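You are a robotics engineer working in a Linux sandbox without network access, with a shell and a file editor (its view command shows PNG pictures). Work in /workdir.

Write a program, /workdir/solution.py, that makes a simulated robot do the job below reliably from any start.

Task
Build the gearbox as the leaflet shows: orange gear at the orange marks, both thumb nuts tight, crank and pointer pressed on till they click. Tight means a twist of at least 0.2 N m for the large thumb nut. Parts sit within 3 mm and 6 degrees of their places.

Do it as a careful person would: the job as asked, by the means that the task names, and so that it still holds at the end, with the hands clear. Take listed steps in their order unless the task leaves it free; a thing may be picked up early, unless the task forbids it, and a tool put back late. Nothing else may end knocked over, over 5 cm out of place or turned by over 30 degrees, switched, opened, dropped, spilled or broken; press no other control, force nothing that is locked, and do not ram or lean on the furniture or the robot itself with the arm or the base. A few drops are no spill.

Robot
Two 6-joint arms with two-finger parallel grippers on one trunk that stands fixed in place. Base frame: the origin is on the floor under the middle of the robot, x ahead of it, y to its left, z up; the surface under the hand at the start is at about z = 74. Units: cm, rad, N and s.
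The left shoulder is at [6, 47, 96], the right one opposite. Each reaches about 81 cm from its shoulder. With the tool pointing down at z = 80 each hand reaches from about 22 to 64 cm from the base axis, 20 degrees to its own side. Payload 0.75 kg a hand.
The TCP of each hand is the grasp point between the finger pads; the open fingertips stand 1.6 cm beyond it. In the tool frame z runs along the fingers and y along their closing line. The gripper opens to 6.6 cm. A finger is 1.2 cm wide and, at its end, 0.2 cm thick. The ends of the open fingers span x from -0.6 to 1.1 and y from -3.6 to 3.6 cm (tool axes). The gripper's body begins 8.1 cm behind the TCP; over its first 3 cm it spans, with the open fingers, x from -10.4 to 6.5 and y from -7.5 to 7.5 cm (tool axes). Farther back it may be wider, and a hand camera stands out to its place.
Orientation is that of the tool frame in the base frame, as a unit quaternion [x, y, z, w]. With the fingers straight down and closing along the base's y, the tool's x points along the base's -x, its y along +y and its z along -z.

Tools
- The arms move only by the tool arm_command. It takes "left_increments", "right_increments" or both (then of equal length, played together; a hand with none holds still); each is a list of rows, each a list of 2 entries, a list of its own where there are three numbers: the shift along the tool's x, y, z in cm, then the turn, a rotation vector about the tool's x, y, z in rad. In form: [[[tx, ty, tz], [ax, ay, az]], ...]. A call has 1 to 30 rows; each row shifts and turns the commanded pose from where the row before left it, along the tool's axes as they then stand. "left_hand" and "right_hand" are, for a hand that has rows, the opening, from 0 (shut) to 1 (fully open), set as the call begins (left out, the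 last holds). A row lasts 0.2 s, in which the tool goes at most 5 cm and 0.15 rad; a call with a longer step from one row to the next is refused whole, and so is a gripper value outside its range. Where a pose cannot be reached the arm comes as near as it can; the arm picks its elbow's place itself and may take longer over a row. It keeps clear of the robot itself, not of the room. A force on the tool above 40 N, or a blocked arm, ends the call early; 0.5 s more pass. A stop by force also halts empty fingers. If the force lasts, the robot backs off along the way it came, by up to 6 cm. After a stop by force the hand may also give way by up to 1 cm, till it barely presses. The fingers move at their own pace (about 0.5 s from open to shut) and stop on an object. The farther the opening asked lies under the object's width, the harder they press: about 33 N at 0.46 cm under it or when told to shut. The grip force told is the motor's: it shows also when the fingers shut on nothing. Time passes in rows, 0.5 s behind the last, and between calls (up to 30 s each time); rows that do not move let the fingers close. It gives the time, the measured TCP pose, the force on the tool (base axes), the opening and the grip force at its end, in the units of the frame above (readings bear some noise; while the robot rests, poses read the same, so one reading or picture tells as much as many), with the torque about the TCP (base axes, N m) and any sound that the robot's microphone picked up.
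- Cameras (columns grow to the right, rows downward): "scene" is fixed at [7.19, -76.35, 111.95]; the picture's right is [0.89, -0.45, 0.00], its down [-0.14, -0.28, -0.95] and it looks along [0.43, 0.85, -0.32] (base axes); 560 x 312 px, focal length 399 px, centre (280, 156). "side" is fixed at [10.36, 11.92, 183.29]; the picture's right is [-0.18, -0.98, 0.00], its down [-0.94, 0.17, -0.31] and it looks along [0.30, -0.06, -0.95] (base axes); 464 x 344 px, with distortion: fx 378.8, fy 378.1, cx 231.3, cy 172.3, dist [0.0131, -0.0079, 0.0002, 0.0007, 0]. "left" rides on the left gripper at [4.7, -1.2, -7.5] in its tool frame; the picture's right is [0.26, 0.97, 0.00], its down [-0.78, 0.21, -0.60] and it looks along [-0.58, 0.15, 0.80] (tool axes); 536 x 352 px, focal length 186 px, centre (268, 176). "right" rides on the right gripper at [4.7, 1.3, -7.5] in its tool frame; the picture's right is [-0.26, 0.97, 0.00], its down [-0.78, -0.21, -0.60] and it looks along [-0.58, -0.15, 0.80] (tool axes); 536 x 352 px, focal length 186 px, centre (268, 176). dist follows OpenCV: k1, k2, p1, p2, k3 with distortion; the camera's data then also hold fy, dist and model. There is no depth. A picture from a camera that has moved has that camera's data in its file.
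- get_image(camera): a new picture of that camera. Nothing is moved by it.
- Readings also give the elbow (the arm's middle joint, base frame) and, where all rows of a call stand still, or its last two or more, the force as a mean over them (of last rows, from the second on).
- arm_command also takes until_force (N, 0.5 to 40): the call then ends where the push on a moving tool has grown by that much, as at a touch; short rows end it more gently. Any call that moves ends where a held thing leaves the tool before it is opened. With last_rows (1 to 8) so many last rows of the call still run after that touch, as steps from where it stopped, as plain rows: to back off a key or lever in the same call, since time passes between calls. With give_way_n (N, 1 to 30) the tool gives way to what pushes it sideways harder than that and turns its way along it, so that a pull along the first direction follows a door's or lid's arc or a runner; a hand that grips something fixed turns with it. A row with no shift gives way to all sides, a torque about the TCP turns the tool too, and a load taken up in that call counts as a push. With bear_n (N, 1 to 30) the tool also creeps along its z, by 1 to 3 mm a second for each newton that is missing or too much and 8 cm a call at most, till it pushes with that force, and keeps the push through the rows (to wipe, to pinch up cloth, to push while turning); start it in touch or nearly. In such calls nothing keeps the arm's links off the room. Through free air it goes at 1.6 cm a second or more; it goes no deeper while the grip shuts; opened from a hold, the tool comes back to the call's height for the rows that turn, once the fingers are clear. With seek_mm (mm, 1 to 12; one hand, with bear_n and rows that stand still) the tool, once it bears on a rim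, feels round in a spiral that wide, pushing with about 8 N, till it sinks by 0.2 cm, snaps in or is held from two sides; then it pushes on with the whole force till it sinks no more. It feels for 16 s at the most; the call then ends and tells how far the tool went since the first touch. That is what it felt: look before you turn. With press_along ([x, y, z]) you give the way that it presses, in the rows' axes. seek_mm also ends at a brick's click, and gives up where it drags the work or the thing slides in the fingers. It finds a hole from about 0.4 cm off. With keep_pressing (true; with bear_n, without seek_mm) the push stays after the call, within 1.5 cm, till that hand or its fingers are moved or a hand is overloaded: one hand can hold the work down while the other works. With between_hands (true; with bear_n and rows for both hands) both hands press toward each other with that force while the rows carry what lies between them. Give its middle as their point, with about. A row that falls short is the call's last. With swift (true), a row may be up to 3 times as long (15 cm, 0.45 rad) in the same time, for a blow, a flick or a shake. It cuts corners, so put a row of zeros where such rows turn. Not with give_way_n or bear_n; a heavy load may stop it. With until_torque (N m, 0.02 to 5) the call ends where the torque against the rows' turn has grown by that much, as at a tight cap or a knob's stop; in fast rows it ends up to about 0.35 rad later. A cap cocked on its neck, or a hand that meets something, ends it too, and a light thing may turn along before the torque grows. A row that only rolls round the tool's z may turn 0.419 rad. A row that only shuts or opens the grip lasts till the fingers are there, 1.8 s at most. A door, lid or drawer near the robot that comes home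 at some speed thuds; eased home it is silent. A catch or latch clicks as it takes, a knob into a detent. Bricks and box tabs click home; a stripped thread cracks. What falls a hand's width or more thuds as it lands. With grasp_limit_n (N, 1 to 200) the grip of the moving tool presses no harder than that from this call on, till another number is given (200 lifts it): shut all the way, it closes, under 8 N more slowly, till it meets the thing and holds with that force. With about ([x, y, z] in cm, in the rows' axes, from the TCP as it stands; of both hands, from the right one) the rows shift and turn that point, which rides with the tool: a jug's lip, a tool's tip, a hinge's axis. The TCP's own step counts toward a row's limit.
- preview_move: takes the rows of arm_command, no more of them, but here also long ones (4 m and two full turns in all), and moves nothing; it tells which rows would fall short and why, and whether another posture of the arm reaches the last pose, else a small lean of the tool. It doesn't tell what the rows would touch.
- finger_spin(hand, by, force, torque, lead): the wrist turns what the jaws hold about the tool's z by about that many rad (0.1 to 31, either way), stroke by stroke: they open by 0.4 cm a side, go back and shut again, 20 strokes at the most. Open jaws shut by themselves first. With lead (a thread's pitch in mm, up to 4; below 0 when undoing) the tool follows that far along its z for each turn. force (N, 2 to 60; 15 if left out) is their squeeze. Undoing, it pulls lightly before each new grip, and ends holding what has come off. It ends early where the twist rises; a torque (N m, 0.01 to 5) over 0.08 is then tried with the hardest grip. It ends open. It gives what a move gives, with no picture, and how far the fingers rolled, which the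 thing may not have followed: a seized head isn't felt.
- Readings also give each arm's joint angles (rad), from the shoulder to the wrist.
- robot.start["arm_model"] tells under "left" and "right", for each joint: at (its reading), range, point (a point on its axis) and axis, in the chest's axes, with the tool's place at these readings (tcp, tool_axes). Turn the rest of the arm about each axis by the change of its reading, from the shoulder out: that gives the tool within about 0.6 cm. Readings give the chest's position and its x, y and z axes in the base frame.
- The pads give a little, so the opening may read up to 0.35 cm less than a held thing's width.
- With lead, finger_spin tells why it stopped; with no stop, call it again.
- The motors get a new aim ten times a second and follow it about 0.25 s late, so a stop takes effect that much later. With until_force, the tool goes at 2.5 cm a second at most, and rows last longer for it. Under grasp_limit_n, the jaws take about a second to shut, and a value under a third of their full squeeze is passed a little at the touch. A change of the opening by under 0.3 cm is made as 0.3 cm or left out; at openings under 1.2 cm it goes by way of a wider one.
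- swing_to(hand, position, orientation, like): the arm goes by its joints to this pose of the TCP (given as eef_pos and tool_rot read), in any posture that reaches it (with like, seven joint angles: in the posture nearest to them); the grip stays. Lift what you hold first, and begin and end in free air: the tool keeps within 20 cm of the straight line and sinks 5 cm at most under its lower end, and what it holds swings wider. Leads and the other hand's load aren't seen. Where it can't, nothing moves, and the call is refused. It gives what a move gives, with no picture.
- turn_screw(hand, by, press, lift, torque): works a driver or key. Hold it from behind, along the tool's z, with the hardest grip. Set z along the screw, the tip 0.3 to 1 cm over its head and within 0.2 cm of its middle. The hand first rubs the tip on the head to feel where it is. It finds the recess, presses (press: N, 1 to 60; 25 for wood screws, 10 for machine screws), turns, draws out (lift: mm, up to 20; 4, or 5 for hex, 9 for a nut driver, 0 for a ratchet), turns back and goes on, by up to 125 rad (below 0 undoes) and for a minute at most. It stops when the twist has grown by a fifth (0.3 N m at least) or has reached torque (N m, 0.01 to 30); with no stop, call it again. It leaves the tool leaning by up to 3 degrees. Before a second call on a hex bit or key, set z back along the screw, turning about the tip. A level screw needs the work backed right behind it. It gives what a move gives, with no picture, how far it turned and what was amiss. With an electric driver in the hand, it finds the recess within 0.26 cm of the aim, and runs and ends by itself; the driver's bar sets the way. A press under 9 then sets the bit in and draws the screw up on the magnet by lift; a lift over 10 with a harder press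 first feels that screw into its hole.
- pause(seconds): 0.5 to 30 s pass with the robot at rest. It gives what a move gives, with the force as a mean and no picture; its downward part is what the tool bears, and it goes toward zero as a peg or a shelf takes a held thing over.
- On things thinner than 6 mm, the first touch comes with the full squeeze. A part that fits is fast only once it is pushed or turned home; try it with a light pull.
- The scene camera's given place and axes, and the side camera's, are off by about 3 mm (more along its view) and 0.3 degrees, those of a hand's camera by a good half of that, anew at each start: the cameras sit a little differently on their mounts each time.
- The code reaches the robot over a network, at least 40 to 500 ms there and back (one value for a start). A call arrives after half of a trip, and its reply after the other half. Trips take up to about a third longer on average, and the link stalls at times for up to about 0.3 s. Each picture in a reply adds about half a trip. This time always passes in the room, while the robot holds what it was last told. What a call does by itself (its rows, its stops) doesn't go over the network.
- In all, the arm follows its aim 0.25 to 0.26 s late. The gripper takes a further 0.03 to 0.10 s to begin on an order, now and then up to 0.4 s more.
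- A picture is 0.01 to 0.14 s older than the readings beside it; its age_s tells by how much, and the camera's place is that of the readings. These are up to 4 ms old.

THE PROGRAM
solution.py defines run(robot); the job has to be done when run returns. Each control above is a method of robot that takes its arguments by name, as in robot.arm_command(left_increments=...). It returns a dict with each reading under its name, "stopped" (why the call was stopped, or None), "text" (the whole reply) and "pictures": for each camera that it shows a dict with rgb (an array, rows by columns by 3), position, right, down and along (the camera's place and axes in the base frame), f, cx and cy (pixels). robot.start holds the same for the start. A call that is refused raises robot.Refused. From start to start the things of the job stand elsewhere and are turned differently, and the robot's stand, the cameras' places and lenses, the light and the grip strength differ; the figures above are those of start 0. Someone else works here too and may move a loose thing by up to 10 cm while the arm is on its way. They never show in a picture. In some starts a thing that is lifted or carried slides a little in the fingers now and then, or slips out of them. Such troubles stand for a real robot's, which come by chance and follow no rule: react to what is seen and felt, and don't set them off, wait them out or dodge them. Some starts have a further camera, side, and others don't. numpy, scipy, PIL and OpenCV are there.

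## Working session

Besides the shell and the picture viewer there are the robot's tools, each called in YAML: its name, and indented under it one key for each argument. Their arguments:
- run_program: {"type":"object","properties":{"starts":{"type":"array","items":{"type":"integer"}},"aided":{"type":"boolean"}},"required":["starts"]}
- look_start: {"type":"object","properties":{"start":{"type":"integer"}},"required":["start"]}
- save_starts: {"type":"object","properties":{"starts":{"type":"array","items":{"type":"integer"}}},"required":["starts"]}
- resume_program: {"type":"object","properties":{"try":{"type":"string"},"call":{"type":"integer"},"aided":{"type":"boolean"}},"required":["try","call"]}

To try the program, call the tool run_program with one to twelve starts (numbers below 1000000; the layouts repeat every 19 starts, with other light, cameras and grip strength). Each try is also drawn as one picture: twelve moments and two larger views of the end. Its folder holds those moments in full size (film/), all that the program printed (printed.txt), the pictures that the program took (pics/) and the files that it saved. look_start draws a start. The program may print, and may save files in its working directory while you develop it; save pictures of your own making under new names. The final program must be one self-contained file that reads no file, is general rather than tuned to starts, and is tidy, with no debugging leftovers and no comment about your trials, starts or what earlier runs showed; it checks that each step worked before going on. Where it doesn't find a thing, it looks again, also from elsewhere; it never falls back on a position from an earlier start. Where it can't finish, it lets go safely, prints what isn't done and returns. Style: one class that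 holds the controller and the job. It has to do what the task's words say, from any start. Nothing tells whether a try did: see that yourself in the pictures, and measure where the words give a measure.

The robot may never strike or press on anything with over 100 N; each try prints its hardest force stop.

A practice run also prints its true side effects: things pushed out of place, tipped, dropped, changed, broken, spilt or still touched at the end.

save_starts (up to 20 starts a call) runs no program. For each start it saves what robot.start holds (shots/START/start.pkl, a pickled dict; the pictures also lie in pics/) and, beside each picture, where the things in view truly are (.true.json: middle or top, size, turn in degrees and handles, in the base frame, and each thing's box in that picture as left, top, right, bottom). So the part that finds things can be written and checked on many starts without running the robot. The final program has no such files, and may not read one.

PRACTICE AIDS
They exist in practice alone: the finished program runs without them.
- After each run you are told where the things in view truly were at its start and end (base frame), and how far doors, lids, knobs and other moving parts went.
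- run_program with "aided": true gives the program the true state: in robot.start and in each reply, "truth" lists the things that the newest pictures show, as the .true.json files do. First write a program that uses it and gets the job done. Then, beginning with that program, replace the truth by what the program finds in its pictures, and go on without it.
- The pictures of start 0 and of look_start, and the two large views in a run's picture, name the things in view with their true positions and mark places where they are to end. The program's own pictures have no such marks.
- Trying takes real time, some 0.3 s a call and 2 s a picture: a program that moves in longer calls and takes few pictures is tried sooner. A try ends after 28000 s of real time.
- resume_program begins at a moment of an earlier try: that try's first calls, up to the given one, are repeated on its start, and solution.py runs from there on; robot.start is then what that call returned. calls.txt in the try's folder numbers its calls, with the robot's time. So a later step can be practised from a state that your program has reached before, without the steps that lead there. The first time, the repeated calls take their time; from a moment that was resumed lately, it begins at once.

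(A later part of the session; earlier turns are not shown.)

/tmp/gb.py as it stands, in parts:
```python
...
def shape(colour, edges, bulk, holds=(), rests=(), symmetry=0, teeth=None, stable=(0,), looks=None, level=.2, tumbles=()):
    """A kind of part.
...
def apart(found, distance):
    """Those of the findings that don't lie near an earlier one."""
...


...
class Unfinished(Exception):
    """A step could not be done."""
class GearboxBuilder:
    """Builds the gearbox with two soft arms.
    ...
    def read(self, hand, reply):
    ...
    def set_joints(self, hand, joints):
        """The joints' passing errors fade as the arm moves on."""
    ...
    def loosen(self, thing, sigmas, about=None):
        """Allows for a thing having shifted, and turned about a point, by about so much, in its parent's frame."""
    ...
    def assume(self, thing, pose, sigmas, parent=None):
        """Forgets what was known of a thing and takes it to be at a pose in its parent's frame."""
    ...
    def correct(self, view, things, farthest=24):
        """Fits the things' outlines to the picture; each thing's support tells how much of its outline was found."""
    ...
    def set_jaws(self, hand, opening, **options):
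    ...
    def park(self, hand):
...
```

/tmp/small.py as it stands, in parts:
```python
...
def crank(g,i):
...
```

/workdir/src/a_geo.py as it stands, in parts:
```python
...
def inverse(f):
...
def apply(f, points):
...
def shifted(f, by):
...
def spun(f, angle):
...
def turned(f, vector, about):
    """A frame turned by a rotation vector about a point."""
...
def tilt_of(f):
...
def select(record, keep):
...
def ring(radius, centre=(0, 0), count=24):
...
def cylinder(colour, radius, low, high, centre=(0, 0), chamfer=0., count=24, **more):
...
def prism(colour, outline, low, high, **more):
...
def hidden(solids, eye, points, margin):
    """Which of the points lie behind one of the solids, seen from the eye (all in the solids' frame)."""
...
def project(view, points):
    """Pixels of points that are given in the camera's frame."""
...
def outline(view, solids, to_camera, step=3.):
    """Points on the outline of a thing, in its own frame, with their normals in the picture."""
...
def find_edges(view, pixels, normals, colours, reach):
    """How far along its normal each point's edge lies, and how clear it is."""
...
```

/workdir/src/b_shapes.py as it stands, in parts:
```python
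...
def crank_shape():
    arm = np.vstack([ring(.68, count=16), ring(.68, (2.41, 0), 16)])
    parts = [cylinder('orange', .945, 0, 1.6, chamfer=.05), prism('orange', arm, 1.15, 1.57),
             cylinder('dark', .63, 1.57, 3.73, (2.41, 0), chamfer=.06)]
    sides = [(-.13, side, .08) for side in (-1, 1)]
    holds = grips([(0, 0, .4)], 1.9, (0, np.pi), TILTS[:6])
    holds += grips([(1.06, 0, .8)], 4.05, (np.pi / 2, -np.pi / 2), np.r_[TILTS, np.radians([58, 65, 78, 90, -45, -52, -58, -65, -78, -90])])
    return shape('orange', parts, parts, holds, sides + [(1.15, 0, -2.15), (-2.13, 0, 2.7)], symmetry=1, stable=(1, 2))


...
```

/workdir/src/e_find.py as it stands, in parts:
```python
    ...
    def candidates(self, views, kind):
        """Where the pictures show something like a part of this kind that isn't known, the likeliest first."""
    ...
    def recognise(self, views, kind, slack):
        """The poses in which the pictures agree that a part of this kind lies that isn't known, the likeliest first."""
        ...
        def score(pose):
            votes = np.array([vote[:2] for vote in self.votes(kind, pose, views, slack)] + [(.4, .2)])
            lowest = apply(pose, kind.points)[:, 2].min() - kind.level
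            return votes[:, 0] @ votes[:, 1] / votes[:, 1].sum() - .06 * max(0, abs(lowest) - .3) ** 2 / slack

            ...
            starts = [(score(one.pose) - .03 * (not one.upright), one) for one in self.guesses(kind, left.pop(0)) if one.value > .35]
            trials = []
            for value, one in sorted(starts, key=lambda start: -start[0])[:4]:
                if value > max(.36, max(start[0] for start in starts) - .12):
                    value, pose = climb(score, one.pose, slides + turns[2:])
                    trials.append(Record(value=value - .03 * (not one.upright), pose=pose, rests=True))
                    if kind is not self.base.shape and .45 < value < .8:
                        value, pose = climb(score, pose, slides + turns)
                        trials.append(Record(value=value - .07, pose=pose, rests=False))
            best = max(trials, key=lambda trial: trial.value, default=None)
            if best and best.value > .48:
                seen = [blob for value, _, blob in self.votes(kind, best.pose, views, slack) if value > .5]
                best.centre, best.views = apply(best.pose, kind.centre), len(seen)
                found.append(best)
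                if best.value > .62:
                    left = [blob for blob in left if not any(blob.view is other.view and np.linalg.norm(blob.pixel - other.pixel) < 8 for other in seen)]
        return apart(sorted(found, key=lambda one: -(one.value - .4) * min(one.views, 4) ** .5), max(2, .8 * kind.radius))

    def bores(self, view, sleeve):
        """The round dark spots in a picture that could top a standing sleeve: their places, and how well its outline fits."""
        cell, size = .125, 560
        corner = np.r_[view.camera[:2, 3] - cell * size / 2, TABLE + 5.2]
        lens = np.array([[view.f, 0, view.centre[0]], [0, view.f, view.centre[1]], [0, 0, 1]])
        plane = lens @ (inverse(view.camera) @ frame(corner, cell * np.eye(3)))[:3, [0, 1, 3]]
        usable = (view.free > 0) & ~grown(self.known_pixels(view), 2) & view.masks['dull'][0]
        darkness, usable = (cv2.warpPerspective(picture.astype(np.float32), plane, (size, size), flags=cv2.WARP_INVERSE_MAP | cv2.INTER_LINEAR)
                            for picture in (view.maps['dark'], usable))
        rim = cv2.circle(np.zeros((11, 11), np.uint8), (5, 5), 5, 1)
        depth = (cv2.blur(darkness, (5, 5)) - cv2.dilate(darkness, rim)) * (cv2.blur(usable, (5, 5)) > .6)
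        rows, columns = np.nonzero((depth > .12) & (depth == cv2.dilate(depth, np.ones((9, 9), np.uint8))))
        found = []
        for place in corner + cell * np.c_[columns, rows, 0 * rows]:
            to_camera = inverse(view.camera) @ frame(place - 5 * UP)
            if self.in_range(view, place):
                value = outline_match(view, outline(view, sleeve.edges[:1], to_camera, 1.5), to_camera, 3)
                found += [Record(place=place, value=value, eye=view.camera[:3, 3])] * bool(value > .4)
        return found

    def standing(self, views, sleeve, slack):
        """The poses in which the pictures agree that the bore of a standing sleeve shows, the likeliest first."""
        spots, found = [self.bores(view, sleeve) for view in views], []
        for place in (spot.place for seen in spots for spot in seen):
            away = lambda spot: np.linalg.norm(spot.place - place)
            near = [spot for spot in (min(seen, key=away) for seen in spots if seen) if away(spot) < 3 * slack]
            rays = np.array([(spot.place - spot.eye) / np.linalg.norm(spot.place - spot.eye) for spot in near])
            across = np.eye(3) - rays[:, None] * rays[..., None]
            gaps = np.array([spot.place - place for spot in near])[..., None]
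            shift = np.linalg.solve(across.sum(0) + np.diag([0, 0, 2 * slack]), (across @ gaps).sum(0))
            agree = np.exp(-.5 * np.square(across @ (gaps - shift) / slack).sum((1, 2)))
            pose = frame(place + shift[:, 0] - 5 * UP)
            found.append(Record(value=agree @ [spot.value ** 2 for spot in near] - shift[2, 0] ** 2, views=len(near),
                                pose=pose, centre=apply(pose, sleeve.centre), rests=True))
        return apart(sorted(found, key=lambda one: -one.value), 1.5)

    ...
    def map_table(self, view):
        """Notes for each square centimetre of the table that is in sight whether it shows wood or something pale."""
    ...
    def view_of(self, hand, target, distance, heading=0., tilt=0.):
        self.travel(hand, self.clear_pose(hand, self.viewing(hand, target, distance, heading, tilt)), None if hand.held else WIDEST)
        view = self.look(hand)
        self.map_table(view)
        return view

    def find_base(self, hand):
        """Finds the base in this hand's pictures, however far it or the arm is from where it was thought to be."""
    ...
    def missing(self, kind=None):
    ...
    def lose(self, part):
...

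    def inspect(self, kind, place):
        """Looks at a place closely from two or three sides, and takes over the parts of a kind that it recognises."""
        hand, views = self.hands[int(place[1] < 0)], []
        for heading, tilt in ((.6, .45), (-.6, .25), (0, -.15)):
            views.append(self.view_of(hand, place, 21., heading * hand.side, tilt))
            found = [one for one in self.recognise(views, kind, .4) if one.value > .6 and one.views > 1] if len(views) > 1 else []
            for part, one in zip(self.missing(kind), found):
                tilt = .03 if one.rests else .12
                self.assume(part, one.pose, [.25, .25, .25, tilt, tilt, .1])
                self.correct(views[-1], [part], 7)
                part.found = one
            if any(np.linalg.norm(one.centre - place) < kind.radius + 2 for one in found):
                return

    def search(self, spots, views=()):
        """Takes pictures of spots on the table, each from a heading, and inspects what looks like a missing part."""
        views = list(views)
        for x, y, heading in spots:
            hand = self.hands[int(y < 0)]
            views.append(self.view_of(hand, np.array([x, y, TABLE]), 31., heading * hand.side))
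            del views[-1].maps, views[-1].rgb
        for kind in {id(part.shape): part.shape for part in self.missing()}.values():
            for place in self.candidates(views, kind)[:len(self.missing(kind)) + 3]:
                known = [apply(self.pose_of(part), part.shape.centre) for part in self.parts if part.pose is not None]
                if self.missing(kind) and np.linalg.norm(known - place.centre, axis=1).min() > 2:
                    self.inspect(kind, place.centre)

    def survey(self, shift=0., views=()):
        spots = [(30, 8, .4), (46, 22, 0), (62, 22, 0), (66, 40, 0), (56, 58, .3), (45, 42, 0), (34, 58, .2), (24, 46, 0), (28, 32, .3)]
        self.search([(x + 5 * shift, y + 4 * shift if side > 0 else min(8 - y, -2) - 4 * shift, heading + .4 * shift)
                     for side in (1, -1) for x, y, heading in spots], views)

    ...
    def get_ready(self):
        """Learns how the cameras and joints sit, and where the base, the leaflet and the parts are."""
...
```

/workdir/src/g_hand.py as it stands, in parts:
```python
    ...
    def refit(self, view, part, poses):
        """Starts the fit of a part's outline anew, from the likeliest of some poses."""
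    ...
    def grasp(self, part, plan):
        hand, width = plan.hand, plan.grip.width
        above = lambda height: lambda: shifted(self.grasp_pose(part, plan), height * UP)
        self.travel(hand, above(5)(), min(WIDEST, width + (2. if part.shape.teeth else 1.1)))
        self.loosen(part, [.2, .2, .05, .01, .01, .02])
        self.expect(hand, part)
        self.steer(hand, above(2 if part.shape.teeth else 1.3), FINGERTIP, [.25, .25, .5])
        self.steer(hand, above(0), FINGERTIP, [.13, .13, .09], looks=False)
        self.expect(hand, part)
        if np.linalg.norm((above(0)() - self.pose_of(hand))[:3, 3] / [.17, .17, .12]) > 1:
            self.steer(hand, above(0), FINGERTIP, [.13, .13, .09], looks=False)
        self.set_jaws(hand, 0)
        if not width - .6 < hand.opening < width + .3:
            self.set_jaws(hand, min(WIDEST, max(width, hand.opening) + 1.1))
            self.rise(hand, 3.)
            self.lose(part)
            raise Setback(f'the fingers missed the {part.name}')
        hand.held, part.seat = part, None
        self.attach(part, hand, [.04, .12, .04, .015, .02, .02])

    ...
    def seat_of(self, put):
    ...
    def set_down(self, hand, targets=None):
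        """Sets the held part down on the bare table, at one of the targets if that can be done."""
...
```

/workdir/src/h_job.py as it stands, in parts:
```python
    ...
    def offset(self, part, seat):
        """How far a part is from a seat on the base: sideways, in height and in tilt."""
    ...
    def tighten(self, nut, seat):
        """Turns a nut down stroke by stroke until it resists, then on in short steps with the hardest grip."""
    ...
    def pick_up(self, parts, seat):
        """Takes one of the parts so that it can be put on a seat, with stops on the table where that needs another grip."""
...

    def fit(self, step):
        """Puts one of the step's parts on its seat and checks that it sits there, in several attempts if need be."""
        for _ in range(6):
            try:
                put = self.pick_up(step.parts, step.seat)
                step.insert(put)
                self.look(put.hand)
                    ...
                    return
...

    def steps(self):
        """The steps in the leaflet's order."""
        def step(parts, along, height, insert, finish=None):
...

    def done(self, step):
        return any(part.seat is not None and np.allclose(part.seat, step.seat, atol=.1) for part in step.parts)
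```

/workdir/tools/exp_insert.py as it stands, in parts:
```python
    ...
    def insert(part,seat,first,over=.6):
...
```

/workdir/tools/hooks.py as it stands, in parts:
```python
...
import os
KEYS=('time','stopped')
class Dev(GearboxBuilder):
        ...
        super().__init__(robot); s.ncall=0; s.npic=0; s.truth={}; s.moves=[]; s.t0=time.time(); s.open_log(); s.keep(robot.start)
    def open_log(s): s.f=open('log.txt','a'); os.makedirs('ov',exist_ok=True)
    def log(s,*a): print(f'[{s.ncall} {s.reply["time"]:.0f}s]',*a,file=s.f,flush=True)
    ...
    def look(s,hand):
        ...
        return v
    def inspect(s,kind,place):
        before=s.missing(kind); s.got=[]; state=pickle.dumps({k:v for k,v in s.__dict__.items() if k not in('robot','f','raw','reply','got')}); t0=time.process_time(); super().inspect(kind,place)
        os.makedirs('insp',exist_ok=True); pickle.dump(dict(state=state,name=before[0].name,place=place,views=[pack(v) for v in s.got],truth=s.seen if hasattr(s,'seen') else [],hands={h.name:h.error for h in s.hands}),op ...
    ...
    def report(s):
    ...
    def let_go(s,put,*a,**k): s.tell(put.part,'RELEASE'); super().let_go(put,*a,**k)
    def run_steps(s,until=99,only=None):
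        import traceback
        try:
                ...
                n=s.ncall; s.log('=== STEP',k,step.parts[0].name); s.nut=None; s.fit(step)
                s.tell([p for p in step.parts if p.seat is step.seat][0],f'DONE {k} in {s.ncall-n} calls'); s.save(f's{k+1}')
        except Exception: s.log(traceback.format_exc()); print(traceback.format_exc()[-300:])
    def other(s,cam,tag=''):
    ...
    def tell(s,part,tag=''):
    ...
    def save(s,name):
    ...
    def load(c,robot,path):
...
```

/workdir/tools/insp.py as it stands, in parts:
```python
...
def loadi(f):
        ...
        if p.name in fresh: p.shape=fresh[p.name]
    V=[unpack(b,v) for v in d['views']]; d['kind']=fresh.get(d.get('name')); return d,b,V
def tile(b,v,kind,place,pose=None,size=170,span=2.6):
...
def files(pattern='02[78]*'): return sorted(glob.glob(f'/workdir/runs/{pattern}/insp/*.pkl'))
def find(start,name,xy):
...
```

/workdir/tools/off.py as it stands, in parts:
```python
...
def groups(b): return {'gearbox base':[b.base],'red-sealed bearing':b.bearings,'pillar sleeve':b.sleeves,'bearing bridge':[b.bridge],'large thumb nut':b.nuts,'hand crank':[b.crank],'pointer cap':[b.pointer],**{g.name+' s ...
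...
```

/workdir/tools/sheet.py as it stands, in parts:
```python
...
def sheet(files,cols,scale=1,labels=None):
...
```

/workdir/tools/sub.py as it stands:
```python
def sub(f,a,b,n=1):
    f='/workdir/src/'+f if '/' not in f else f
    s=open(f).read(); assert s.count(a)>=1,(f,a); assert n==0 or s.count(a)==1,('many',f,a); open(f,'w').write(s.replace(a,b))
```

```bash
cd /workdir/tools; python - <<'EOF'
from sub import sub
sub('e_find.py',"    def bores(self, view, sleeve):","    def bores(self, view):")
sub('e_find.py',"outline(view, sleeve.edges[:1], to_camera, 1.5)","outline(view, self.sleeves[0].shape.edges[:1], to_camera, 1.5)")
sub('e_find.py',"    def standing(self, views, sleeve, slack):","    def standing(self, views, kind, slack):")
sub('e_find.py',"spots, found = [self.bores(view, sleeve) for view in views], []","spots, found = [view.bores for view in views if kind is self.sleeves[0].shape], []")
sub('e_find.py',"centre=apply(pose, sleeve.centre), rests=True))\n        return apart(sorted(found, key=lambda one: -one.value), 1.5)","centre=apply(pose, kind.centre), rests=True))\n        return apart(sorted((one for one in found if one.value > .3), key=lambda one: -one.value), 1.5)")
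sub('e_find.py',"""        self.map_table(view)
        return view
""","""        self.map_table(view)
        view.bores = self.bores(view)
        return view
""")
sub('e_find.py',"""            found = [one for one in self.recognise(views, kind, .4) if one.value > .6 and one.views > 1] if len(views) > 1 else []
            for part, one in zip(self.missing(kind), found):
                tilt = .03 if one.rests else .12
                self.assume(part, one.pose, [.25, .25, .25, tilt, tilt, .1])
                self.correct(views[-1], [part], 7)
                part.found = one
            if any(np.linalg.norm(one.centre - place) < kind.radius + 2 for one in found):
                return
""","""            if len(views) > 1 and self.adopt(views, kind, place):
                return

    def adopt(self, views, kind, place):
        \"\"\"Takes over the parts of a kind that the pictures agree on. True if one of them is near the place.\"\"\"
        found = [one for one in self.standing(views, kind, .35) if one.value > .65 and one.views > 1]
        found = found or [one for one in self.recognise(views, kind, .4) if one.value > .6 and one.views > 1]
        for part, one in zip(self.missing(kind), found):
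            tilt = .03 if one.rests else .12
            self.assume(part, one.pose, [.25, .25, .25, tilt, tilt, .1])
            self.correct(views[-1], [part], 7)
            part.found = one
        return any(np.linalg.norm(one.centre - place) < kind.radius + 2 for one in found)
""")
sub('e_find.py',"""            for place in self.candidates(views, kind)[:len(self.missing(kind)) + 3]:
""","""            most = len(self.missing(kind)) + 3
            for place in self.standing(views, kind, .7)[:most] + self.candidates(views, kind)[:most]:
""")
sub('/workdir/tools/insp.py',"d['kind']=fresh.get","[setattr(v,'bores',b.bores(v)) for v in V]; d['kind']=fresh.get")
EOF
cat > t_insp.py <<'EOF'
from insp import *
import collections
pat=sys.argv[1]; names=sys.argv[2].split(',')
for f in files(pat):
    d=pickle.load(open(f,'rb'))
    if not any(d['name'].startswith(n) for n in names): continue
    d,b,V=loadi(f); kind=d['kind']; before=b.missing(kind); t0=time.time()
    for n in range(2,len(V)+1):
        h=V[n-1].hand; h.joints=V[n-1].joints; h.error=d['hands'][h.name]
        F=b.recognise(V[:n],kind,.4)
        if b.adopt(V[:n],kind,d['place']): break
    got=[p for p in before if p.pose is not None]
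    T=[t for t in d['truth'] if groups(b).get(t['name'],[None])[0] is not None and groups(b)[t['name']][0].shape is kind]
    def e(p):
        c=apply(p.pose,kind.centre)
        if not T: return str(c.round(1))
        x=min((c-t['centre'] for t in T),key=np.linalg.norm); return f'd{np.linalg.norm(x[:2]):.1f} z{x[2]:+.2f}'
    print(f.split('/')[-3][-2:],d['name'],d['place'][:2].round(),n,[f'{e(p)} t{np.degrees(tilt_of(p.pose)):.0f} v{p.found.value:.2f}{"" if p.found.rests else "F"} s{p.support or 0:.2f}' for p in got[:3]] or ['-',[(round(float(o.value),2),o.views) for o in F[:2]]],f'{time.time()-t0:.0f}s'*(time.time()-t0>3))
EOF
python t_insp.py '02[78]*' crank,pointer,sleeve
```

```text
57 pointer [55. 56.] 2 ['[54.7 56.3 74.7] t0 v0.81 s0.97'] 
57 crank [29. 16.] 2 ['[29.2 15.9 75. ] t87 v0.63F s0.97'] 
57 sleeve [48. 36.] 2 ['d0.3 z-0.26 t3 v0.99 s0.87'] 
57 sleeve [25. 46.] 2 ['d0.3 z+0.09 t2 v0.71 s0.81'] 
58 pointer [46. 38.] 2 ['[45.6 38.3 75. ] t1 v0.88 s0.98'] 
58 crank [29. 13.] 2 ['[28.7 13.  75.1] t97 v0.67F s0.92'] 4s
58 sleeve [36.  9.] 2 ['d0.1 z+0.12 t0 v1.38 s1.00'] 3s
58 sleeve [29. 25.] 2 ['d0.1 z+0.14 t0 v1.28 s0.90'] 
59 pointer [33. 44.] 2 ['[33.2 44.3 74.5] t1 v0.86 s0.95'] 
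59 crank [33.  4.] 2 ['[32.1  4.2 75.2] t96 v0.66 s0.98'] 
59 sleeve [50. 36.] 2 ['d0.6 z-0.18 t0 v1.62 s1.00'] 3s
59 sleeve [57. 10.] 2 ['d0.7 z+0.06 t1 v1.32 s0.94'] 
60 pointer [32. 49.] 2 ['[31.6 49.1 74.5] t1 v0.87 s0.98'] 
60 crank [30. 12.] 2 ['[29.2 11.3 74.9] t95 v0.68 s0.95'] 
60 sleeve [51. 43.] 2 ['d0.3 z-0.31 t2 v1.29 s0.81', 'd0.2 z-0.28 t1 v1.24 s0.97'] 4s
60 sleeve [46. 43.] 2 ['d0.2 z-0.27 t0 v1.33 s0.94'] 
61 pointer [39. 34.] 2 ['[39.4 33.8 75. ] t0 v0.87 s0.98'] 
61 crank [31. 24.] 2 ['[30.8 23.3 74.8] t100 v0.70F s0.87'] 
61 sleeve [61. 33.] 2 ['d0.4 z+0.13 t0 v1.74 s1.00'] 
61 sleeve [28. 29.] 2 ['d0.3 z+0.12 t0 v1.43 s0.88'] 
62 pointer [34. 27.] 2 ['[34.4 26.9 74.6] t0 v0.86 s0.97'] 
62 crank [46. 18.] 2 ['[46.1 18.  75.1] t97 v0.70F s1.00'] 
62 sleeve [64. 31.] 2 ['d1.1 z+0.12 t0 v1.68 s1.00'] 
62 sleeve [35. -6.] 2 ['d0.8 z+0.03 t0 v1.34 s1.00'] 
63 pointer [38. 46.] 2 ['[37.8 45.6 74.6] t0 v0.83 s0.95'] 
63 crank [48. 38.] 2 ['[48.6 37.4 74.9] t96 v0.62 s0.92'] 
63 sleeve [62. -0.] 3 ['-', []] 
63 sleeve [53. 68.] 2 ['d1.1 z+0.08 t1 v1.48 s0.97'] 
63 sleeve [33. 31.] 2 ['d0.7 z+0.07 t1 v1.00 s0.78'] 4s
64 pointer [70. 30.] 2 ['[70.3 29.4 74.5] t0 v0.83 s0.95'] 
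64 crank [33. 13.] 2 ['[33.2 12.7 74.7] t93 v0.64F s1.00'] 
64 sleeve [38. 10.] 2 ['d0.8 z+0.02 t1 v1.12 s0.97'] 
64 sleeve [ 55. -16.] 3 ['-', []] 
64 sleeve [58. 25.] 3 ['d1.4 z-0.23 t1 v0.78 s1.00'] 6s
65 pointer [57. 49.] 2 ['[57.2 48.7 74.7] t0 v0.84 s0.92'] 
65 crank [40. 18.] 2 ['[41.2 17.5 75.1] t94 v0.73 s1.00'] 
65 sleeve [41. 28.] 2 ['d0.6 z-0.20 t0 v1.53 s0.91'] 
65 sleeve [ 57. -16.] 3 ['-', []] 8s
65 sleeve [15. 62.] 3 ['-', [(0.51, 1)]] 4s
65 sleeve [33. 39.] 2 ['d0.6 z+0.12 t1 v0.92 s1.00'] 
66 pointer [29. 32.] 2 ['[28.6 31.6 74.5] t1 v0.84 s0.96'] 
66 crank [34. 16.] 2 ['[33.9 15.8 74.8] t98 v0.67F s0.89'] 
66 sleeve [51. 28.] 2 ['d0.3 z-0.27 t2 v1.37 s1.00'] 
66 sleeve [52. 42.] 2 ['d0.1 z+0.11 t1 v1.47 s0.90'] 
67 pointer [55. 63.] 2 ['[54.6 63.1 74.9] t0 v0.84 s0.97'] 
67 crank [30. 34.] 2 ['[30.6 35.  75.2] t100 v0.66F s1.00'] 
67 sleeve [34. 19.] 2 ['d0.3 z+0.05 t1 v1.25 s0.94'] 
67 sleeve [56. 16.] 2 ['d0.3 z+0.10 t1 v1.45 s0.94'] 
68 pointer [68. 15.] 2 ['[68.1 14.3 74.7] t0 v0.84 s0.94'] 
68 crank [51. 26.] 3 ['[50.7 26.8 76.2] t1 v0.63 s0.80'] 4s
68 crank [53. 18.] 3 ['[50.8 27.  75.9] t1 v0.71 s0.91'] 
68 sleeve [40. 19.] 2 ['d0.8 z+0.05 t0 v1.56 s1.00', 'd0.9 z+0.00 t1 v1.43 s1.00'] 4s
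68 sleeve [58. 33.] 3 ['-', []] 8s
68 sleeve [43.  6.] 2 ['d1.0 z+0.06 t0 v1.36 s1.00'] 5s
68 sleeve [15. 61.] 3 ['-', []] 
68 sleeve [27. 28.] 3 ['d0.9 z+0.11 t1 v1.64 s1.00'] 
69 pointer [33. 38.] 2 ['[32.7 38.7 74.5] t1 v0.85 s0.98'] 
69 crank [34.  3.] 2 ['[34.3  3.6 75.1] t95 v0.62 s0.90'] 4s
69 crank [56. 13.] 3 ['-', [(0.67, 1)]] 
69 sleeve [51. 53.] 2 ['d0.5 z+0.08 t0 v1.65 s1.00'] 
69 sleeve [36. 10.] 2 ['d0.2 z+0.06 t0 v1.43 s0.97'] 
70 pointer [53.  3.] 2 ['[52.8  3.3 74.6] t0 v0.84 s0.95'] 
70 crank [31.  5.] 3 ['-', []] 4s
70 sleeve [18.  1.] 3 ['-', []] 
70 sleeve [47. 33.] 3 ['-', [(0.7, 1), (0.48, 1)]] 5s
70 sleeve [22. 25.] 3 ['d0.8 z+0.03 t2 v1.06 s0.84'] 
70 sleeve [39. 31.] 3 ['d0.4 z-0.03 t0 v0.64 s1.00'] 5s
70 sleeve [ 46. -45.] 3 ['-', []] 
71 pointer [68. 45.] 2 ['[67.8 45.2 74.6] t0 v0.84 s0.95'] 
71 crank [31. 21.] 2 ['[31.1 20.  74.8] t101 v0.69F s0.88'] 
71 sleeve [57. 40.] 2 ['d0.1 z+0.12 t0 v1.61 s1.00'] 4s
71 sleeve [29.  2.] 2 ['d0.1 z+0.07 t0 v1.65 s1.00'] 
72 pointer [59. -7.] 2 ['[59.3 -6.6 74.7] t0 v0.85 s0.95'] 
72 crank [41. 25.] 2 ['[40.8 24.5 75.3] t97 v0.66F s0.90'] 
72 sleeve [40. 24.] 2 ['d16.3 z-1.41 t90 v0.66 s0.40'] 8s
72 sleeve [35.  8.] 2 ['d0.6 z+0.03 t0 v1.61 s0.94'] 
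72 sleeve [15. 61.] 3 ['-', [(0.5, 1), (0.5, 1)]] 3s
72 sleeve [40. 42.] 2 ['d0.8 z-0.27 t1 v1.30 s0.90'] 
73 pointer [55. 61.] 2 ['[55.3 61.  74.6] t0 v0.83 s0.98'] 
73 crank [27. 26.] 2 ['[27.1 26.9 75.7] t105 v0.64F s0.99'] 
73 sleeve [35. 39.] 2 ['d0.3 z+0.04 t2 v0.78 s0.75'] 
73 sleeve [51. 31.] 2 ['d0.1 z-0.21 t1 v1.12 s0.74'] 
73 sleeve [ 57. -50.] 3 ['-', []] 
73 sleeve [57. 39.] 3 ['-', [(0.64, 1)]] 
73 sleeve [34. 71.] 3 ['-', []] 
74 pointer [58.  9.] 2 ['[58.7 10.4 74.6] t0 v0.85 s1.00'] 
74 crank [32. 28.] 2 ['[31.7 28.  75.4] t108 v0.67F s0.96'] 
74 sleeve [16. 61.] 3 ['-', []] 
74 sleeve [ 48. -29.] 3 ['-', []] 
74 sleeve [46. 43.] 2 ['d0.2 z-0.36 t3 v0.99 s0.80', 'd0.2 z-0.25 t1 v0.89 s0.71'] 
74 sleeve [40. 44.] 2 ['d0.1 z-0.30 t0 v1.00 s0.79', 'd0.1 z-0.30 t1 v0.95 s0.79'] 6s
74 sleeve [23. 54.] 3 ['-', [(0.55, 2)]] 21s
75 pointer [59. 10.] 2 ['[59.2  8.9 74.6] t0 v0.81 s0.94'] 
75 crank [34.  8.] 2 ['[34.5  7.5 74.7] t96 v0.64 s0.81'] 
75 sleeve [61. 49.] 2 ['d0.6 z+0.16 t0 v1.63 s1.00'] 
75 sleeve [55. 22.] 2 ['d0.7 z-0.24 t1 v0.75 s0.76'] 4s
75 sleeve [15. 61.] 3 ['-', [(0.49, 1)]] 
75 sleeve [ 55. -31.] 3 ['-', []] 
75 sleeve [58. 24.] 3 ['d0.7 z-0.20 t1 v0.79 s0.76'] 9s
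```

```bash
cd /workdir/tools; python - <<'EOF'
from sub import sub
sub('e_find.py',"""        found = found or [one for one in self.recognise(views, kind, .4) if one.value > .6 and one.views > 1]
        for part, one in zip(self.missing(kind), found):
            tilt = .03 if one.rests else .12
            self.assume(part, one.pose, [.25, .25, .25, tilt, tilt, .1])
            self.correct(views[-1], [part], 7)
            part.found = one
        return any(np.linalg.norm(one.centre - place) < kind.radius + 2 for one in found)
""","""        found = found or [one for one in self.recognise(views, kind, .4) if one.value > .55 and one.views > 1]
        there = False
        for part, one in zip(self.missing(kind), found):
            tilt = .03 if one.rests else .12
            self.assume(part, one.pose, [.25, .25, .25, tilt, tilt, .1])
            self.correct(views[-1], [part], 7)
            part.found = one
            if min(one.value, .8) + (.6 if part.support is None else part.support) < 1.25:
                part.pose = None
            there |= part.pose is not None and np.linalg.norm(one.centre - place) < kind.radius + 2
        return there
""")
sub('e_find.py',"""            votes = np.array([vote[:2] for vote in self.votes(kind, pose, views, slack)] + [(.4, .2)])
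""","""            votes = sorted(vote[:2] for vote in self.votes(kind, pose, views, slack))
            votes = np.array(votes[len(votes) > 2:] + [(.4, .2)])
""")
sub('e_find.py',"((.6, .45), (-.6, .25), (0, -.15))","((.6, .45), (-.6, .25), (0, -.15), (1.2, .55))")
sub('e_find.py',"from two or three sides","from several sides")
EOF
cat > /tmp/tc.py <<'EOF'
import sys; sys.path.insert(0,'/workdir/tools')
from insp import *
ims=[]
for s,xy in ((63,(48.4,37.6)),(75,(34,8)),(74,(32,28)),(73,(27,26)),(69,(34,3))):
    d,b,V=loadi(find(s,'crank',np.array(xy))); kind=d['kind']; n=2
    h=V[n-1].hand; h.joints=V[n-1].joints; h.error=d['hands'][h.name]
    b.adopt(V[:n],kind,d['place']); p=b.crank
    for v in V[:2]:
        px=project(v,apply(inverse(v.camera)@p.pose,kind.centre)[None])[0]; M=np.c_[np.eye(2)*5,140-px*5]
        im=cv2.warpAffine(np.clip(v.rgb[...,::-1],0,255).astype(np.uint8),M,(280,280),flags=cv2.INTER_CUBIC)
        tc=inverse(v.camera)@p.pose
        for q in project(v,apply(tc,outline(v,kind.edges,tc,1.5).points)): cv2.circle(im,tuple((M@np.r_[q,1]).astype(int)),1,(0,255,0),-1)
        ims.append(im)
cv2.imwrite('/workdir/view/a.png',sheet(ims,4,1))
EOF
python /tmp/tc.py; python t_insp.py '02[78]*' thumb,bridge,bearing,orange,blue,yellow,green > /tmp/o.txt; grep -c . /tmp/o.txt; grep -E "'-'|s0\.[0-6]|v0\.[56]|t[1-9][0-9]" /tmp/o.txt | cut -c1-170; grep thumb /tmp/o.txt | head -8
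```

```text
177
57 green gear [48. 30.] 2 ['d0.4 z-0.12 t58 v0.84 s0.94'] 
58 yellow gear [39. 47.] 2 ['d0.2 z+0.11 t1 v0.85 s0.57'] 
59 orange gear [43. 36.] 2 ['d0.5 z-0.20 t0 v0.69 s0.81'] 
68 bridge [ 59. -19.] 3 ['d1.2 z-0.49 t2 v0.73 s0.59'] 
57 thumb nut [ 44. -34.] 2 ['[ 43.6 -34.1  74.9] t0 v0.88 s1.00'] 
57 thumb nut [ 29. -29.] 2 ['[ 28.8 -28.6  74.3] t0 v0.87 s1.00'] 
58 thumb nut [ 47. -34.] 2 ['[ 46.7 -34.   74.8] t0 v0.87 s1.00'] 
58 thumb nut [ 29. -27.] 2 ['[ 29.  -26.7  74.4] t0 v0.85 s1.00'] 
59 thumb nut [ 36. -40.] 2 ['[ 36.2 -39.7  74.3] t0 v0.86 s1.00', '[ 52.2 -38.2  74.8] t0 v0.85 s1.00'] 
60 thumb nut [ 34. -43.] 2 ['d18.7 z-0.72 t0 v0.87 s1.00'] 
60 thumb nut [ 50. -34.] 2 ['d0.0 z-0.18 t0 v0.88 s1.00'] 
61 thumb nut [ 45. -33.] 2 ['[ 45.2 -32.8  74.7] t0 v0.87 s1.00'] 
```

View /workdir/view/a.png

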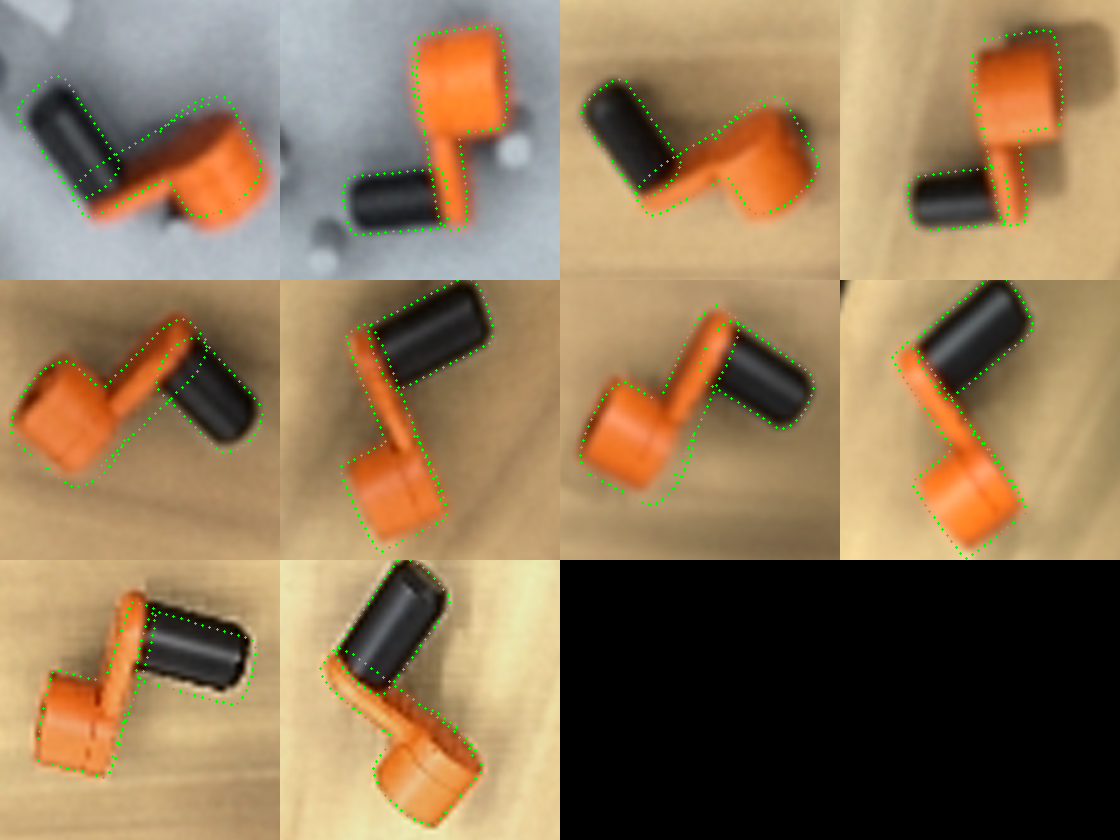

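```bash
cd /workdir/tools; cat > /tmp/fitcrank.py <<'EOF'
import sys; sys.path.insert(0,'/workdir/tools')
from insp import *
from scipy.optimize import least_squares
S=[]
for f in files():
    d=pickle.load(open(f,'rb'))
    if d['name']!='crank': continue
    d,b,V=loadi(f); kind=d['kind']
    F=[o for o in b.recognise(V[:2],kind,.4) if o.views>1 and tilt_of(o.pose)>1]
    if F: S.append([V[:2],F[0].pose])
print(len(S))
def model(p):
    hr,hh,ar,ar0,a0,a1,L,kr,kh=p
    arm=np.vstack([ring(ar0,count=16),ring(ar,(L,0),16)])
    return [cylinder('orange',hr,0,hh,chamfer=.05),prism('orange',arm,a0,a1),cylinder('dark',kr,a1,kh,(L,0),chamfer=.06)]
def rows(parts,v,pose,reach):
    tc=inverse(v.camera)@pose; s=outline(v,parts,tc,1.)
    keep=~hidden(parts,apply(inverse(pose),v.camera[:3,3]),s.points,-.03); s=select(s,keep)
    px=project(v,apply(tc,s.points)); found,clear=find_edges(v,px,s.normals,s.colours,reach)
    return s,px+found[:,None]*s.normals,clear>.14
p=np.array([.945,1.6,.68,.68,1.15,1.57,2.41,.63,3.73]); shifts=[np.zeros((2,3)) for _ in S]
def cost(parts,V,pose,sh):
    c=0;n=0
    for v,t in zip(V,sh):
        P=shifted(pose,t); tc=inverse(v.camera)@P; s=outline(v,parts,tc,1.)
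        px=project(v,apply(tc,s.points)); found,clear=find_edges(v,px,s.normals,s.colours,4)
        c+=np.mean(np.where(clear>.14,np.minimum(found**2,4),4))+.3*(t@t)/.2**2*.1
    return c
def fitpose(parts,k,steps):
    V,pose=S[k]; sh=shifts[k]; best=cost(parts,V,pose,sh)
    for st in steps:
        for it in range(3):
            b0=best
            for j in range(12):
                for sg in(1,-1):
                    P,s2=pose,sh.copy()
                    if j<3: P=shifted(pose,sg*st*np.eye(3)[j])
                    elif j<6: P=turned(pose,sg*st*.7*np.eye(3)[j-3],apply(pose,[1.2,0,1.6]))
                    else: s2[(j-6)//3,(j-6)%3]+=sg*st
                    c=cost(parts,V,P,s2)
                    if c<best: best,pose,sh=c,P,s2; break
            if best>b0-.005: break
    S[k][1]=pose; shifts[k]=sh; return best
for rnd in range(4):
    parts=model(p); c=[fitpose(parts,k,(.15,.06) if rnd==0 else (.06,.025)) for k in range(len(S))]
    tot=lambda p:(lambda m:np.mean([cost(m,V,P,sh) for (V,P),sh in zip(S,shifts)]))(model(p)); best=tot(p)
    for st in(.06,.025):
        for j in range(len(p)):
            for sg in(1,-1):
                while True:
                    q=p.copy(); q[j]+=sg*st; t=tot(q)
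                    if t<best-1e-4: best,p=t,q
                    else: break
    print(rnd,round(np.mean(c),3),round(best,3),p.round(2),np.round([np.degrees(tilt_of(P)) for _,P in S]),flush=True)
print(np.array([P[2,:3] for _,P in S]).round(2))
EOF
timeout 550 python /tmp/fitcrank.py
```

```text
17
0 0.928 0.893 [0.94 1.58 0.65 0.72 1.15 1.57 2.41 0.6  3.73] [ 93.  96.  97.  94.  97.  95.  95.  94.  82.  97.  98.  95.  95.  96.  99.  98. 100.]
1 0.788 0.788 [0.94 1.58 0.65 0.72 1.15 1.57 2.41 0.6  3.73] [95. 97. 97. 94. 96. 97. 95. 94. 82. 97. 98. 95. 96. 96. 97. 96. 99.]
2 0.778 0.778 [0.94 1.58 0.65 0.72 1.15 1.57 2.41 0.6  3.73] [95. 97. 97. 95. 96. 97. 95. 94. 82. 97. 98. 95. 96. 96. 95. 96. 99.]
3 0.773 0.773 [0.94 1.58 0.65 0.72 1.15 1.57 2.41 0.6  3.73] [95. 97. 97. 95. 96. 97. 95. 94. 82. 97. 98. 95. 96. 96. 97. 96. 99.]
[[-0.08  0.99 -0.08]
 [ 0.02  0.99 -0.12]
 [ 0.01  0.99 -0.12]
 [ 0.01  1.   -0.09]
 [-0.02  0.99 -0.11]
 [ 0.08  0.99 -0.12]
 [-0.04  1.   -0.09]
 [-0.04  1.   -0.07]
 [ 0.01  0.99  0.14]
 [-0.01  0.99 -0.12]
 [-0.07  0.99 -0.14]
 [-0.04  0.99 -0.09]
 [-0.04  0.99 -0.11]
 [-0.07  0.99 -0.11]
 [ 0.    0.99 -0.12]
 [ 0.03  0.99 -0.1 ]
 [ 0.03  0.99 -0.15]]
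```

```bash
cd /workdir/tools; python - <<'EOF'
from sub import sub
sub('b_shapes.py',"""    arm = np.vstack([ring(.68, count=16), ring(.68, (2.41, 0), 16)])
    parts = [cylinder('orange', .945, 0, 1.6, chamfer=.05), prism('orange', arm, 1.15, 1.57),
             cylinder('dark', .63, 1.57, 3.73, (2.41, 0), chamfer=.06)]
    sides = [(-.13, side, .08) for side in (-1, 1)]
""","""    arm = np.vstack([ring(.7, count=16), ring(.66, (2.41, 0), 16)])
    parts = [cylinder('orange', .94, 0, 1.59, chamfer=.05), prism('orange', arm, 1.15, 1.57),
             cylinder('dark', .61, 1.57, 3.73, (2.41, 0), chamfer=.06)]
    sides = [(0, side, .11) for side in (-1, 1)]
""")
sub('e_find.py',"""            tilt = .03 if one.rests else .12
            self.assume(part, one.pose, [.25, .25, .25, tilt, tilt, .1])
            self.correct(views[-1], [part], 7)
            part.found = one
            if min(one.value, .8) + (.6 if part.support is None else part.support) < 1.25:
""","""            tilt, supports = .03 if one.rests and not kind.teeth else .12, []
            self.assume(part, one.pose, [.25, .25, .25, tilt, tilt, .1])
            for view in views:
                self.set_joints(view.hand, view.joints)
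                self.correct(view, [part], 7)
                supports.append(.6 if part.support is None else part.support)
            part.found = one
            if min(one.value, .8) + np.mean(sorted(supports)[-2:]) < 1.25:
""")
sub('e_find.py',"trials.append(Record(value=value - .07, pose=pose, rests=False))","trials.append(Record(value=value - .09, pose=pose, rests=False))")
EOF
python t_insp.py '02[78]*' crank | cut -c1-100; python t_insp.py '02[78]*' orange,blue,yellow,green,sleeve,bridge > /tmp/o.txt;  grep -E "s0\.[0-6]|v0\.[56]|t[1-9][0-9]|t[4-9] " /tmp/o.txt | cut -c1-170; for n in orange blue yellow green sleeve bridge; do grep $n /tmp/o.txt | grep -o "z[-+][0-9.]*" | cut -c2- | python -c "import sys,numpy as n; a=n.loadtxt(sys.stdin); print('$n',len(a),a.mean().round(2),a.std().round(2))"; done
```

```text
57 crank [29. 16.] 2 ['[29.3 15.9 74.8] t97 v0.65 s0.98'] 
58 crank [29. 13.] 2 ['[28.7 13.  75. ] t96 v0.64 s0.93'] 4s
59 crank [33.  4.] 2 ['[32.1  4.  75. ] t97 v0.65 s1.00'] 
60 crank [30. 12.] 2 ['[29.2 11.3 74.8] t96 v0.72 s0.92'] 
61 crank [31. 24.] 2 ['[30.9 23.2 74.8] t97 v0.70 s0.88'] 
62 crank [46. 18.] 2 ['[46.1 18.  75.1] t97 v0.75 s1.00'] 
63 crank [48. 38.] 2 ['[48.6 37.5 75.2] t96 v0.66 s0.92'] 
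64 crank [33. 13.] 2 ['[33.2 12.8 74.9] t96 v0.64 s1.00'] 
65 crank [40. 18.] 2 ['[41.2 17.5 75.2] t93 v0.77 s1.00'] 
66 crank [34. 16.] 2 ['[33.9 15.7 74.7] t97 v0.68 s0.90'] 
67 crank [30. 34.] 2 ['[30.6 35.  75.2] t96 v0.65F s1.00'] 
68 crank [51. 26.] 2 ['[50.8 26.8 76.2] t0 v0.59 s0.85'] 
68 crank [53. 18.] 3 ['[50.8 27.  76.1] t0 v0.72 s0.86'] 
69 crank [34.  3.] 2 ['[34.3  3.5 74.8] t96 v0.63 s0.87'] 
69 crank [56. 13.] 3 ['-', [(0.69, 1)]] 
70 crank [31.  5.] 3 ['-', [(0.5, 1)]] 6s
71 crank [31. 21.] 2 ['[31.1 19.9 74.8] t96 v0.69 s0.84'] 
72 crank [41. 25.] 2 ['[40.9 24.5 75.1] t97 v0.69 s0.92'] 
73 crank [27. 26.] 2 ['[27.3 26.7 74.8] t97 v0.66 s1.00'] 
74 crank [32. 28.] 2 ['[31.8 27.9 75. ] t96 v0.66 s1.00'] 
75 crank [34.  8.] 2 ['[34.5  7.5 74.8] t97 v0.69 s0.90'] 
57 green gear [48. 30.] 2 ['d0.4 z-0.07 t56 v0.84 s0.96'] 
58 yellow gear [39. 47.] 2 ['d0.1 z+0.04 t8 v0.85 s0.84'] 
59 orange gear [43. 36.] 2 ['d0.5 z-0.16 t0 v0.69 s0.85'] 
67 yellow gear [34. 47.] 2 ['d0.5 z-0.02 t4 v0.88 s0.87'] 
68 bridge [ 59. -19.] 3 ['d1.1 z-0.44 t2 v0.73 s0.62'] 
70 sleeve [39. 31.] 3 ['d0.4 z-0.10 t1 v0.64 s1.00'] 6s
74 sleeve [46. 43.] 2 ['d0.1 z-0.48 t1 v0.99 s0.74', 'd0.1 z-0.14 t0 v0.89 s0.56'] 
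orange 19 -0.04 0.13
blue 19 -0.1 0.11
yellow 19 -0.03 0.09
green 19 -0.12 0.09
sleeve 44 -0.15 0.19
bridge 19 -0.12 0.17
```

```bash
cd /workdir/tools; python - <<'EOF'
from sub import sub
sub('e_find.py',"    def inspect(self, kind, place):","    def inspect(self, kind, place, shift=0.):")
sub('e_find.py',"self.view_of(hand, place, 21., heading * hand.side, tilt))","self.view_of(hand, place, 21., (heading + .3 * shift) * hand.side, tilt - .2 * shift))")
sub('e_find.py',"    def search(self, spots, views=()):","    def search(self, spots, views=(), shift=0.):")
sub('e_find.py',"self.inspect(kind, place.centre)","self.inspect(kind, place.centre, shift)")
sub('e_find.py',"for side in (1, -1) for x, y, heading in spots], views)","for side in (1, -1) for x, y, heading in spots], views, shift)")
sub('/workdir/tools/hooks.py',"def inspect(s,kind,place):","def inspect(s,kind,place,shift=0.):")
sub('/workdir/tools/hooks.py',"super().inspect(kind,place)","super().inspect(kind,place,shift)")
sub('g_hand.py',"        self.loosen(part, [.2, .2, .05, .01, .01, .02])\n","        self.loosen(part, [.2, .2, .05, .02, .02, .02])\n")
s=open('/workdir/src/h_job.py').read()
a=s.index('    def fit(self, step):'); b=s.index('    def steps(self):')
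s=s[:a]+'''    def stayed_on_seat(self, put):
        """Looks whether a part that got out of the fingers over its seat has stayed there."""
        part, place = put.part, self.seat_of(put)[:3, 3]
        if part.pose is not None or part.last is None or np.linalg.norm((part.last - place)[:2]) > 3:
            return False
        self.assume(part, put.seat, np.zeros(6), self.base)
        spins = ROUND if part.shape.symmetry == 1 else [0]
        for number, heading in enumerate((.7, -.3)):
            view = self.view_of(put.hand, place, 19., heading * put.hand.side, .3)
            if number == 0:
                self.refit(view, part, [shifted(spun(put.seat, angle), height * UP) for angle in spins for height in np.arange(0, 3, .3)])
                self.loosen(part, [.1, .1, .2, .06, .06, .1])
                self.correct(view, [part], 7)
            if (part.support or 0) < .5:
                self.lose(part)
                return False
        part.last = None
        return True

    def free_hands(self):
        for hand in self.hands:
            if hand.held:
                self.set_down(hand)

    def fit(self, step):
        """Puts one of the step's parts on its seat and checks that it sits there, in several attempts if need be."""
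        put = None
        for _ in range(8):
            try:
                self.free_hands()
                if put is None or not self.stayed_on_seat(put):
                    put, self.clicked = None, False
                    put = self.pick_up(step.parts, step.seat)
                    step.insert(put)
                    self.look(put.hand)
                if step.finish and self.offset(put.part, step.seat)[0] < .6:
                    step.finish(put.part, step.seat)
                aside, height, tilt = self.offset(put.part, step.seat)
                if aside < .4 and height < (.45 if put.part.shape.teeth else .3) and tilt < .1:
                    put.part.seat = step.seat
                    return
                print(f'The {put.part.name} does not sit right; trying again.')
            except Setback as setback:
                print(f'Setback: {setback}; trying again.')
        raise Unfinished(f'the {step.parts[0].name} could not be fitted')

'''+s[b:]
a=s.index('    def done(self, step):')
s=s[:a]+'''    def withdraw(self):
        """Lets go of what the hands still hold, on the table if that can be done, and takes them clear."""
        for hand in self.hands:
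            try:
                if hand.held:
                    self.set_down(hand)
            except (Setback, Unfinished):
                hand.held = None
                self.set_jaws(hand, WIDEST)
        for hand in self.hands:
            self.park(hand)

    def build(self):
        left = self.steps()
        try:
            self.get_ready()
            while left:
                self.fit(left[0])
                left.pop(0)
            print('The gearbox is built.')
        except (Unfinished, self.robot.Refused) as trouble:
            print(f'Stopped: {trouble}. Still to be fitted: {", ".join(step.parts[0].name for step in left)}.')
        self.withdraw()


def run(robot):
    GearboxBuilder(robot).build()
'''
open('/workdir/src/h_job.py','w').write(s)
sub('/workdir/tools/hooks.py',"    def run_steps(s,until=99,only=None):","""    def done(s,step): return any(p.seat is not None and np.allclose(p.seat,step.seat,atol=.1) for p in step.parts)
    def stayed_on_seat(s,put):
        lost=put.part.pose is None; r=super().stayed_on_seat(put); s.log('RETRY',put.part.name,'lost',lost,'stayed',r); return r
    def run_steps(s,until=99,only=None):""")
sub('/workdir/tools/hooks.py',"s.tell([p for p in step.parts if p.seat is step.seat][0],f'DONE {k} in {s.ncall-n} calls')","p=[p for p in step.parts if p.seat is step.seat][0]; s.tell(p,f'DONE {k} in {s.ncall-n} calls sup {p.support and round(float(p.support),2)}')")
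sub('/workdir/tools/hooks.py',"        except Exception: s.log(traceback.format_exc()); print(traceback.format_exc()[-300:])","        except Exception: s.log(traceback.format_exc()); print('FAILED step',k,traceback.format_exc()[-200:])")
sub('/workdir/tools/hooks.py',"KEYS=('time','stopped')","""import builtins
def _print(*a,**k):
    if 'file' not in k and getattr(Dev,'me',None): Dev.me.log('PRINT',*a)
    builtins.print(*a,**k)
gb.print=_print""")
sub('/workdir/tools/hooks.py',"    def open_log(s): ","    def open_log(s): Dev.me=s; ")
EOF
cat > ../solution.py <<'EOF'
import sys; sys.path.insert(0,'/workdir/tools')
from hooks import *
def run(robot):
    b=Dev(robot); b.get_ready(); b.report(); b.save('s0'); b.run_steps()
    if b.crank.seat is not None:
        try:
            st=b.steps()[15]; nut=[n for n in b.nuts if np.allclose(n.seat,st.seat)][0]; b.log('RECHECK'); b.tighten(nut,st.seat)
        except Exception as e: b.log('recheck failed',repr(e))
    b.withdraw(); b.other('scene'); b.log('END')
EOF
python -c "from hooks import *; import gb; print(gb.print)"
```

```text
<function _print at 0x7f8690d94c20>
```

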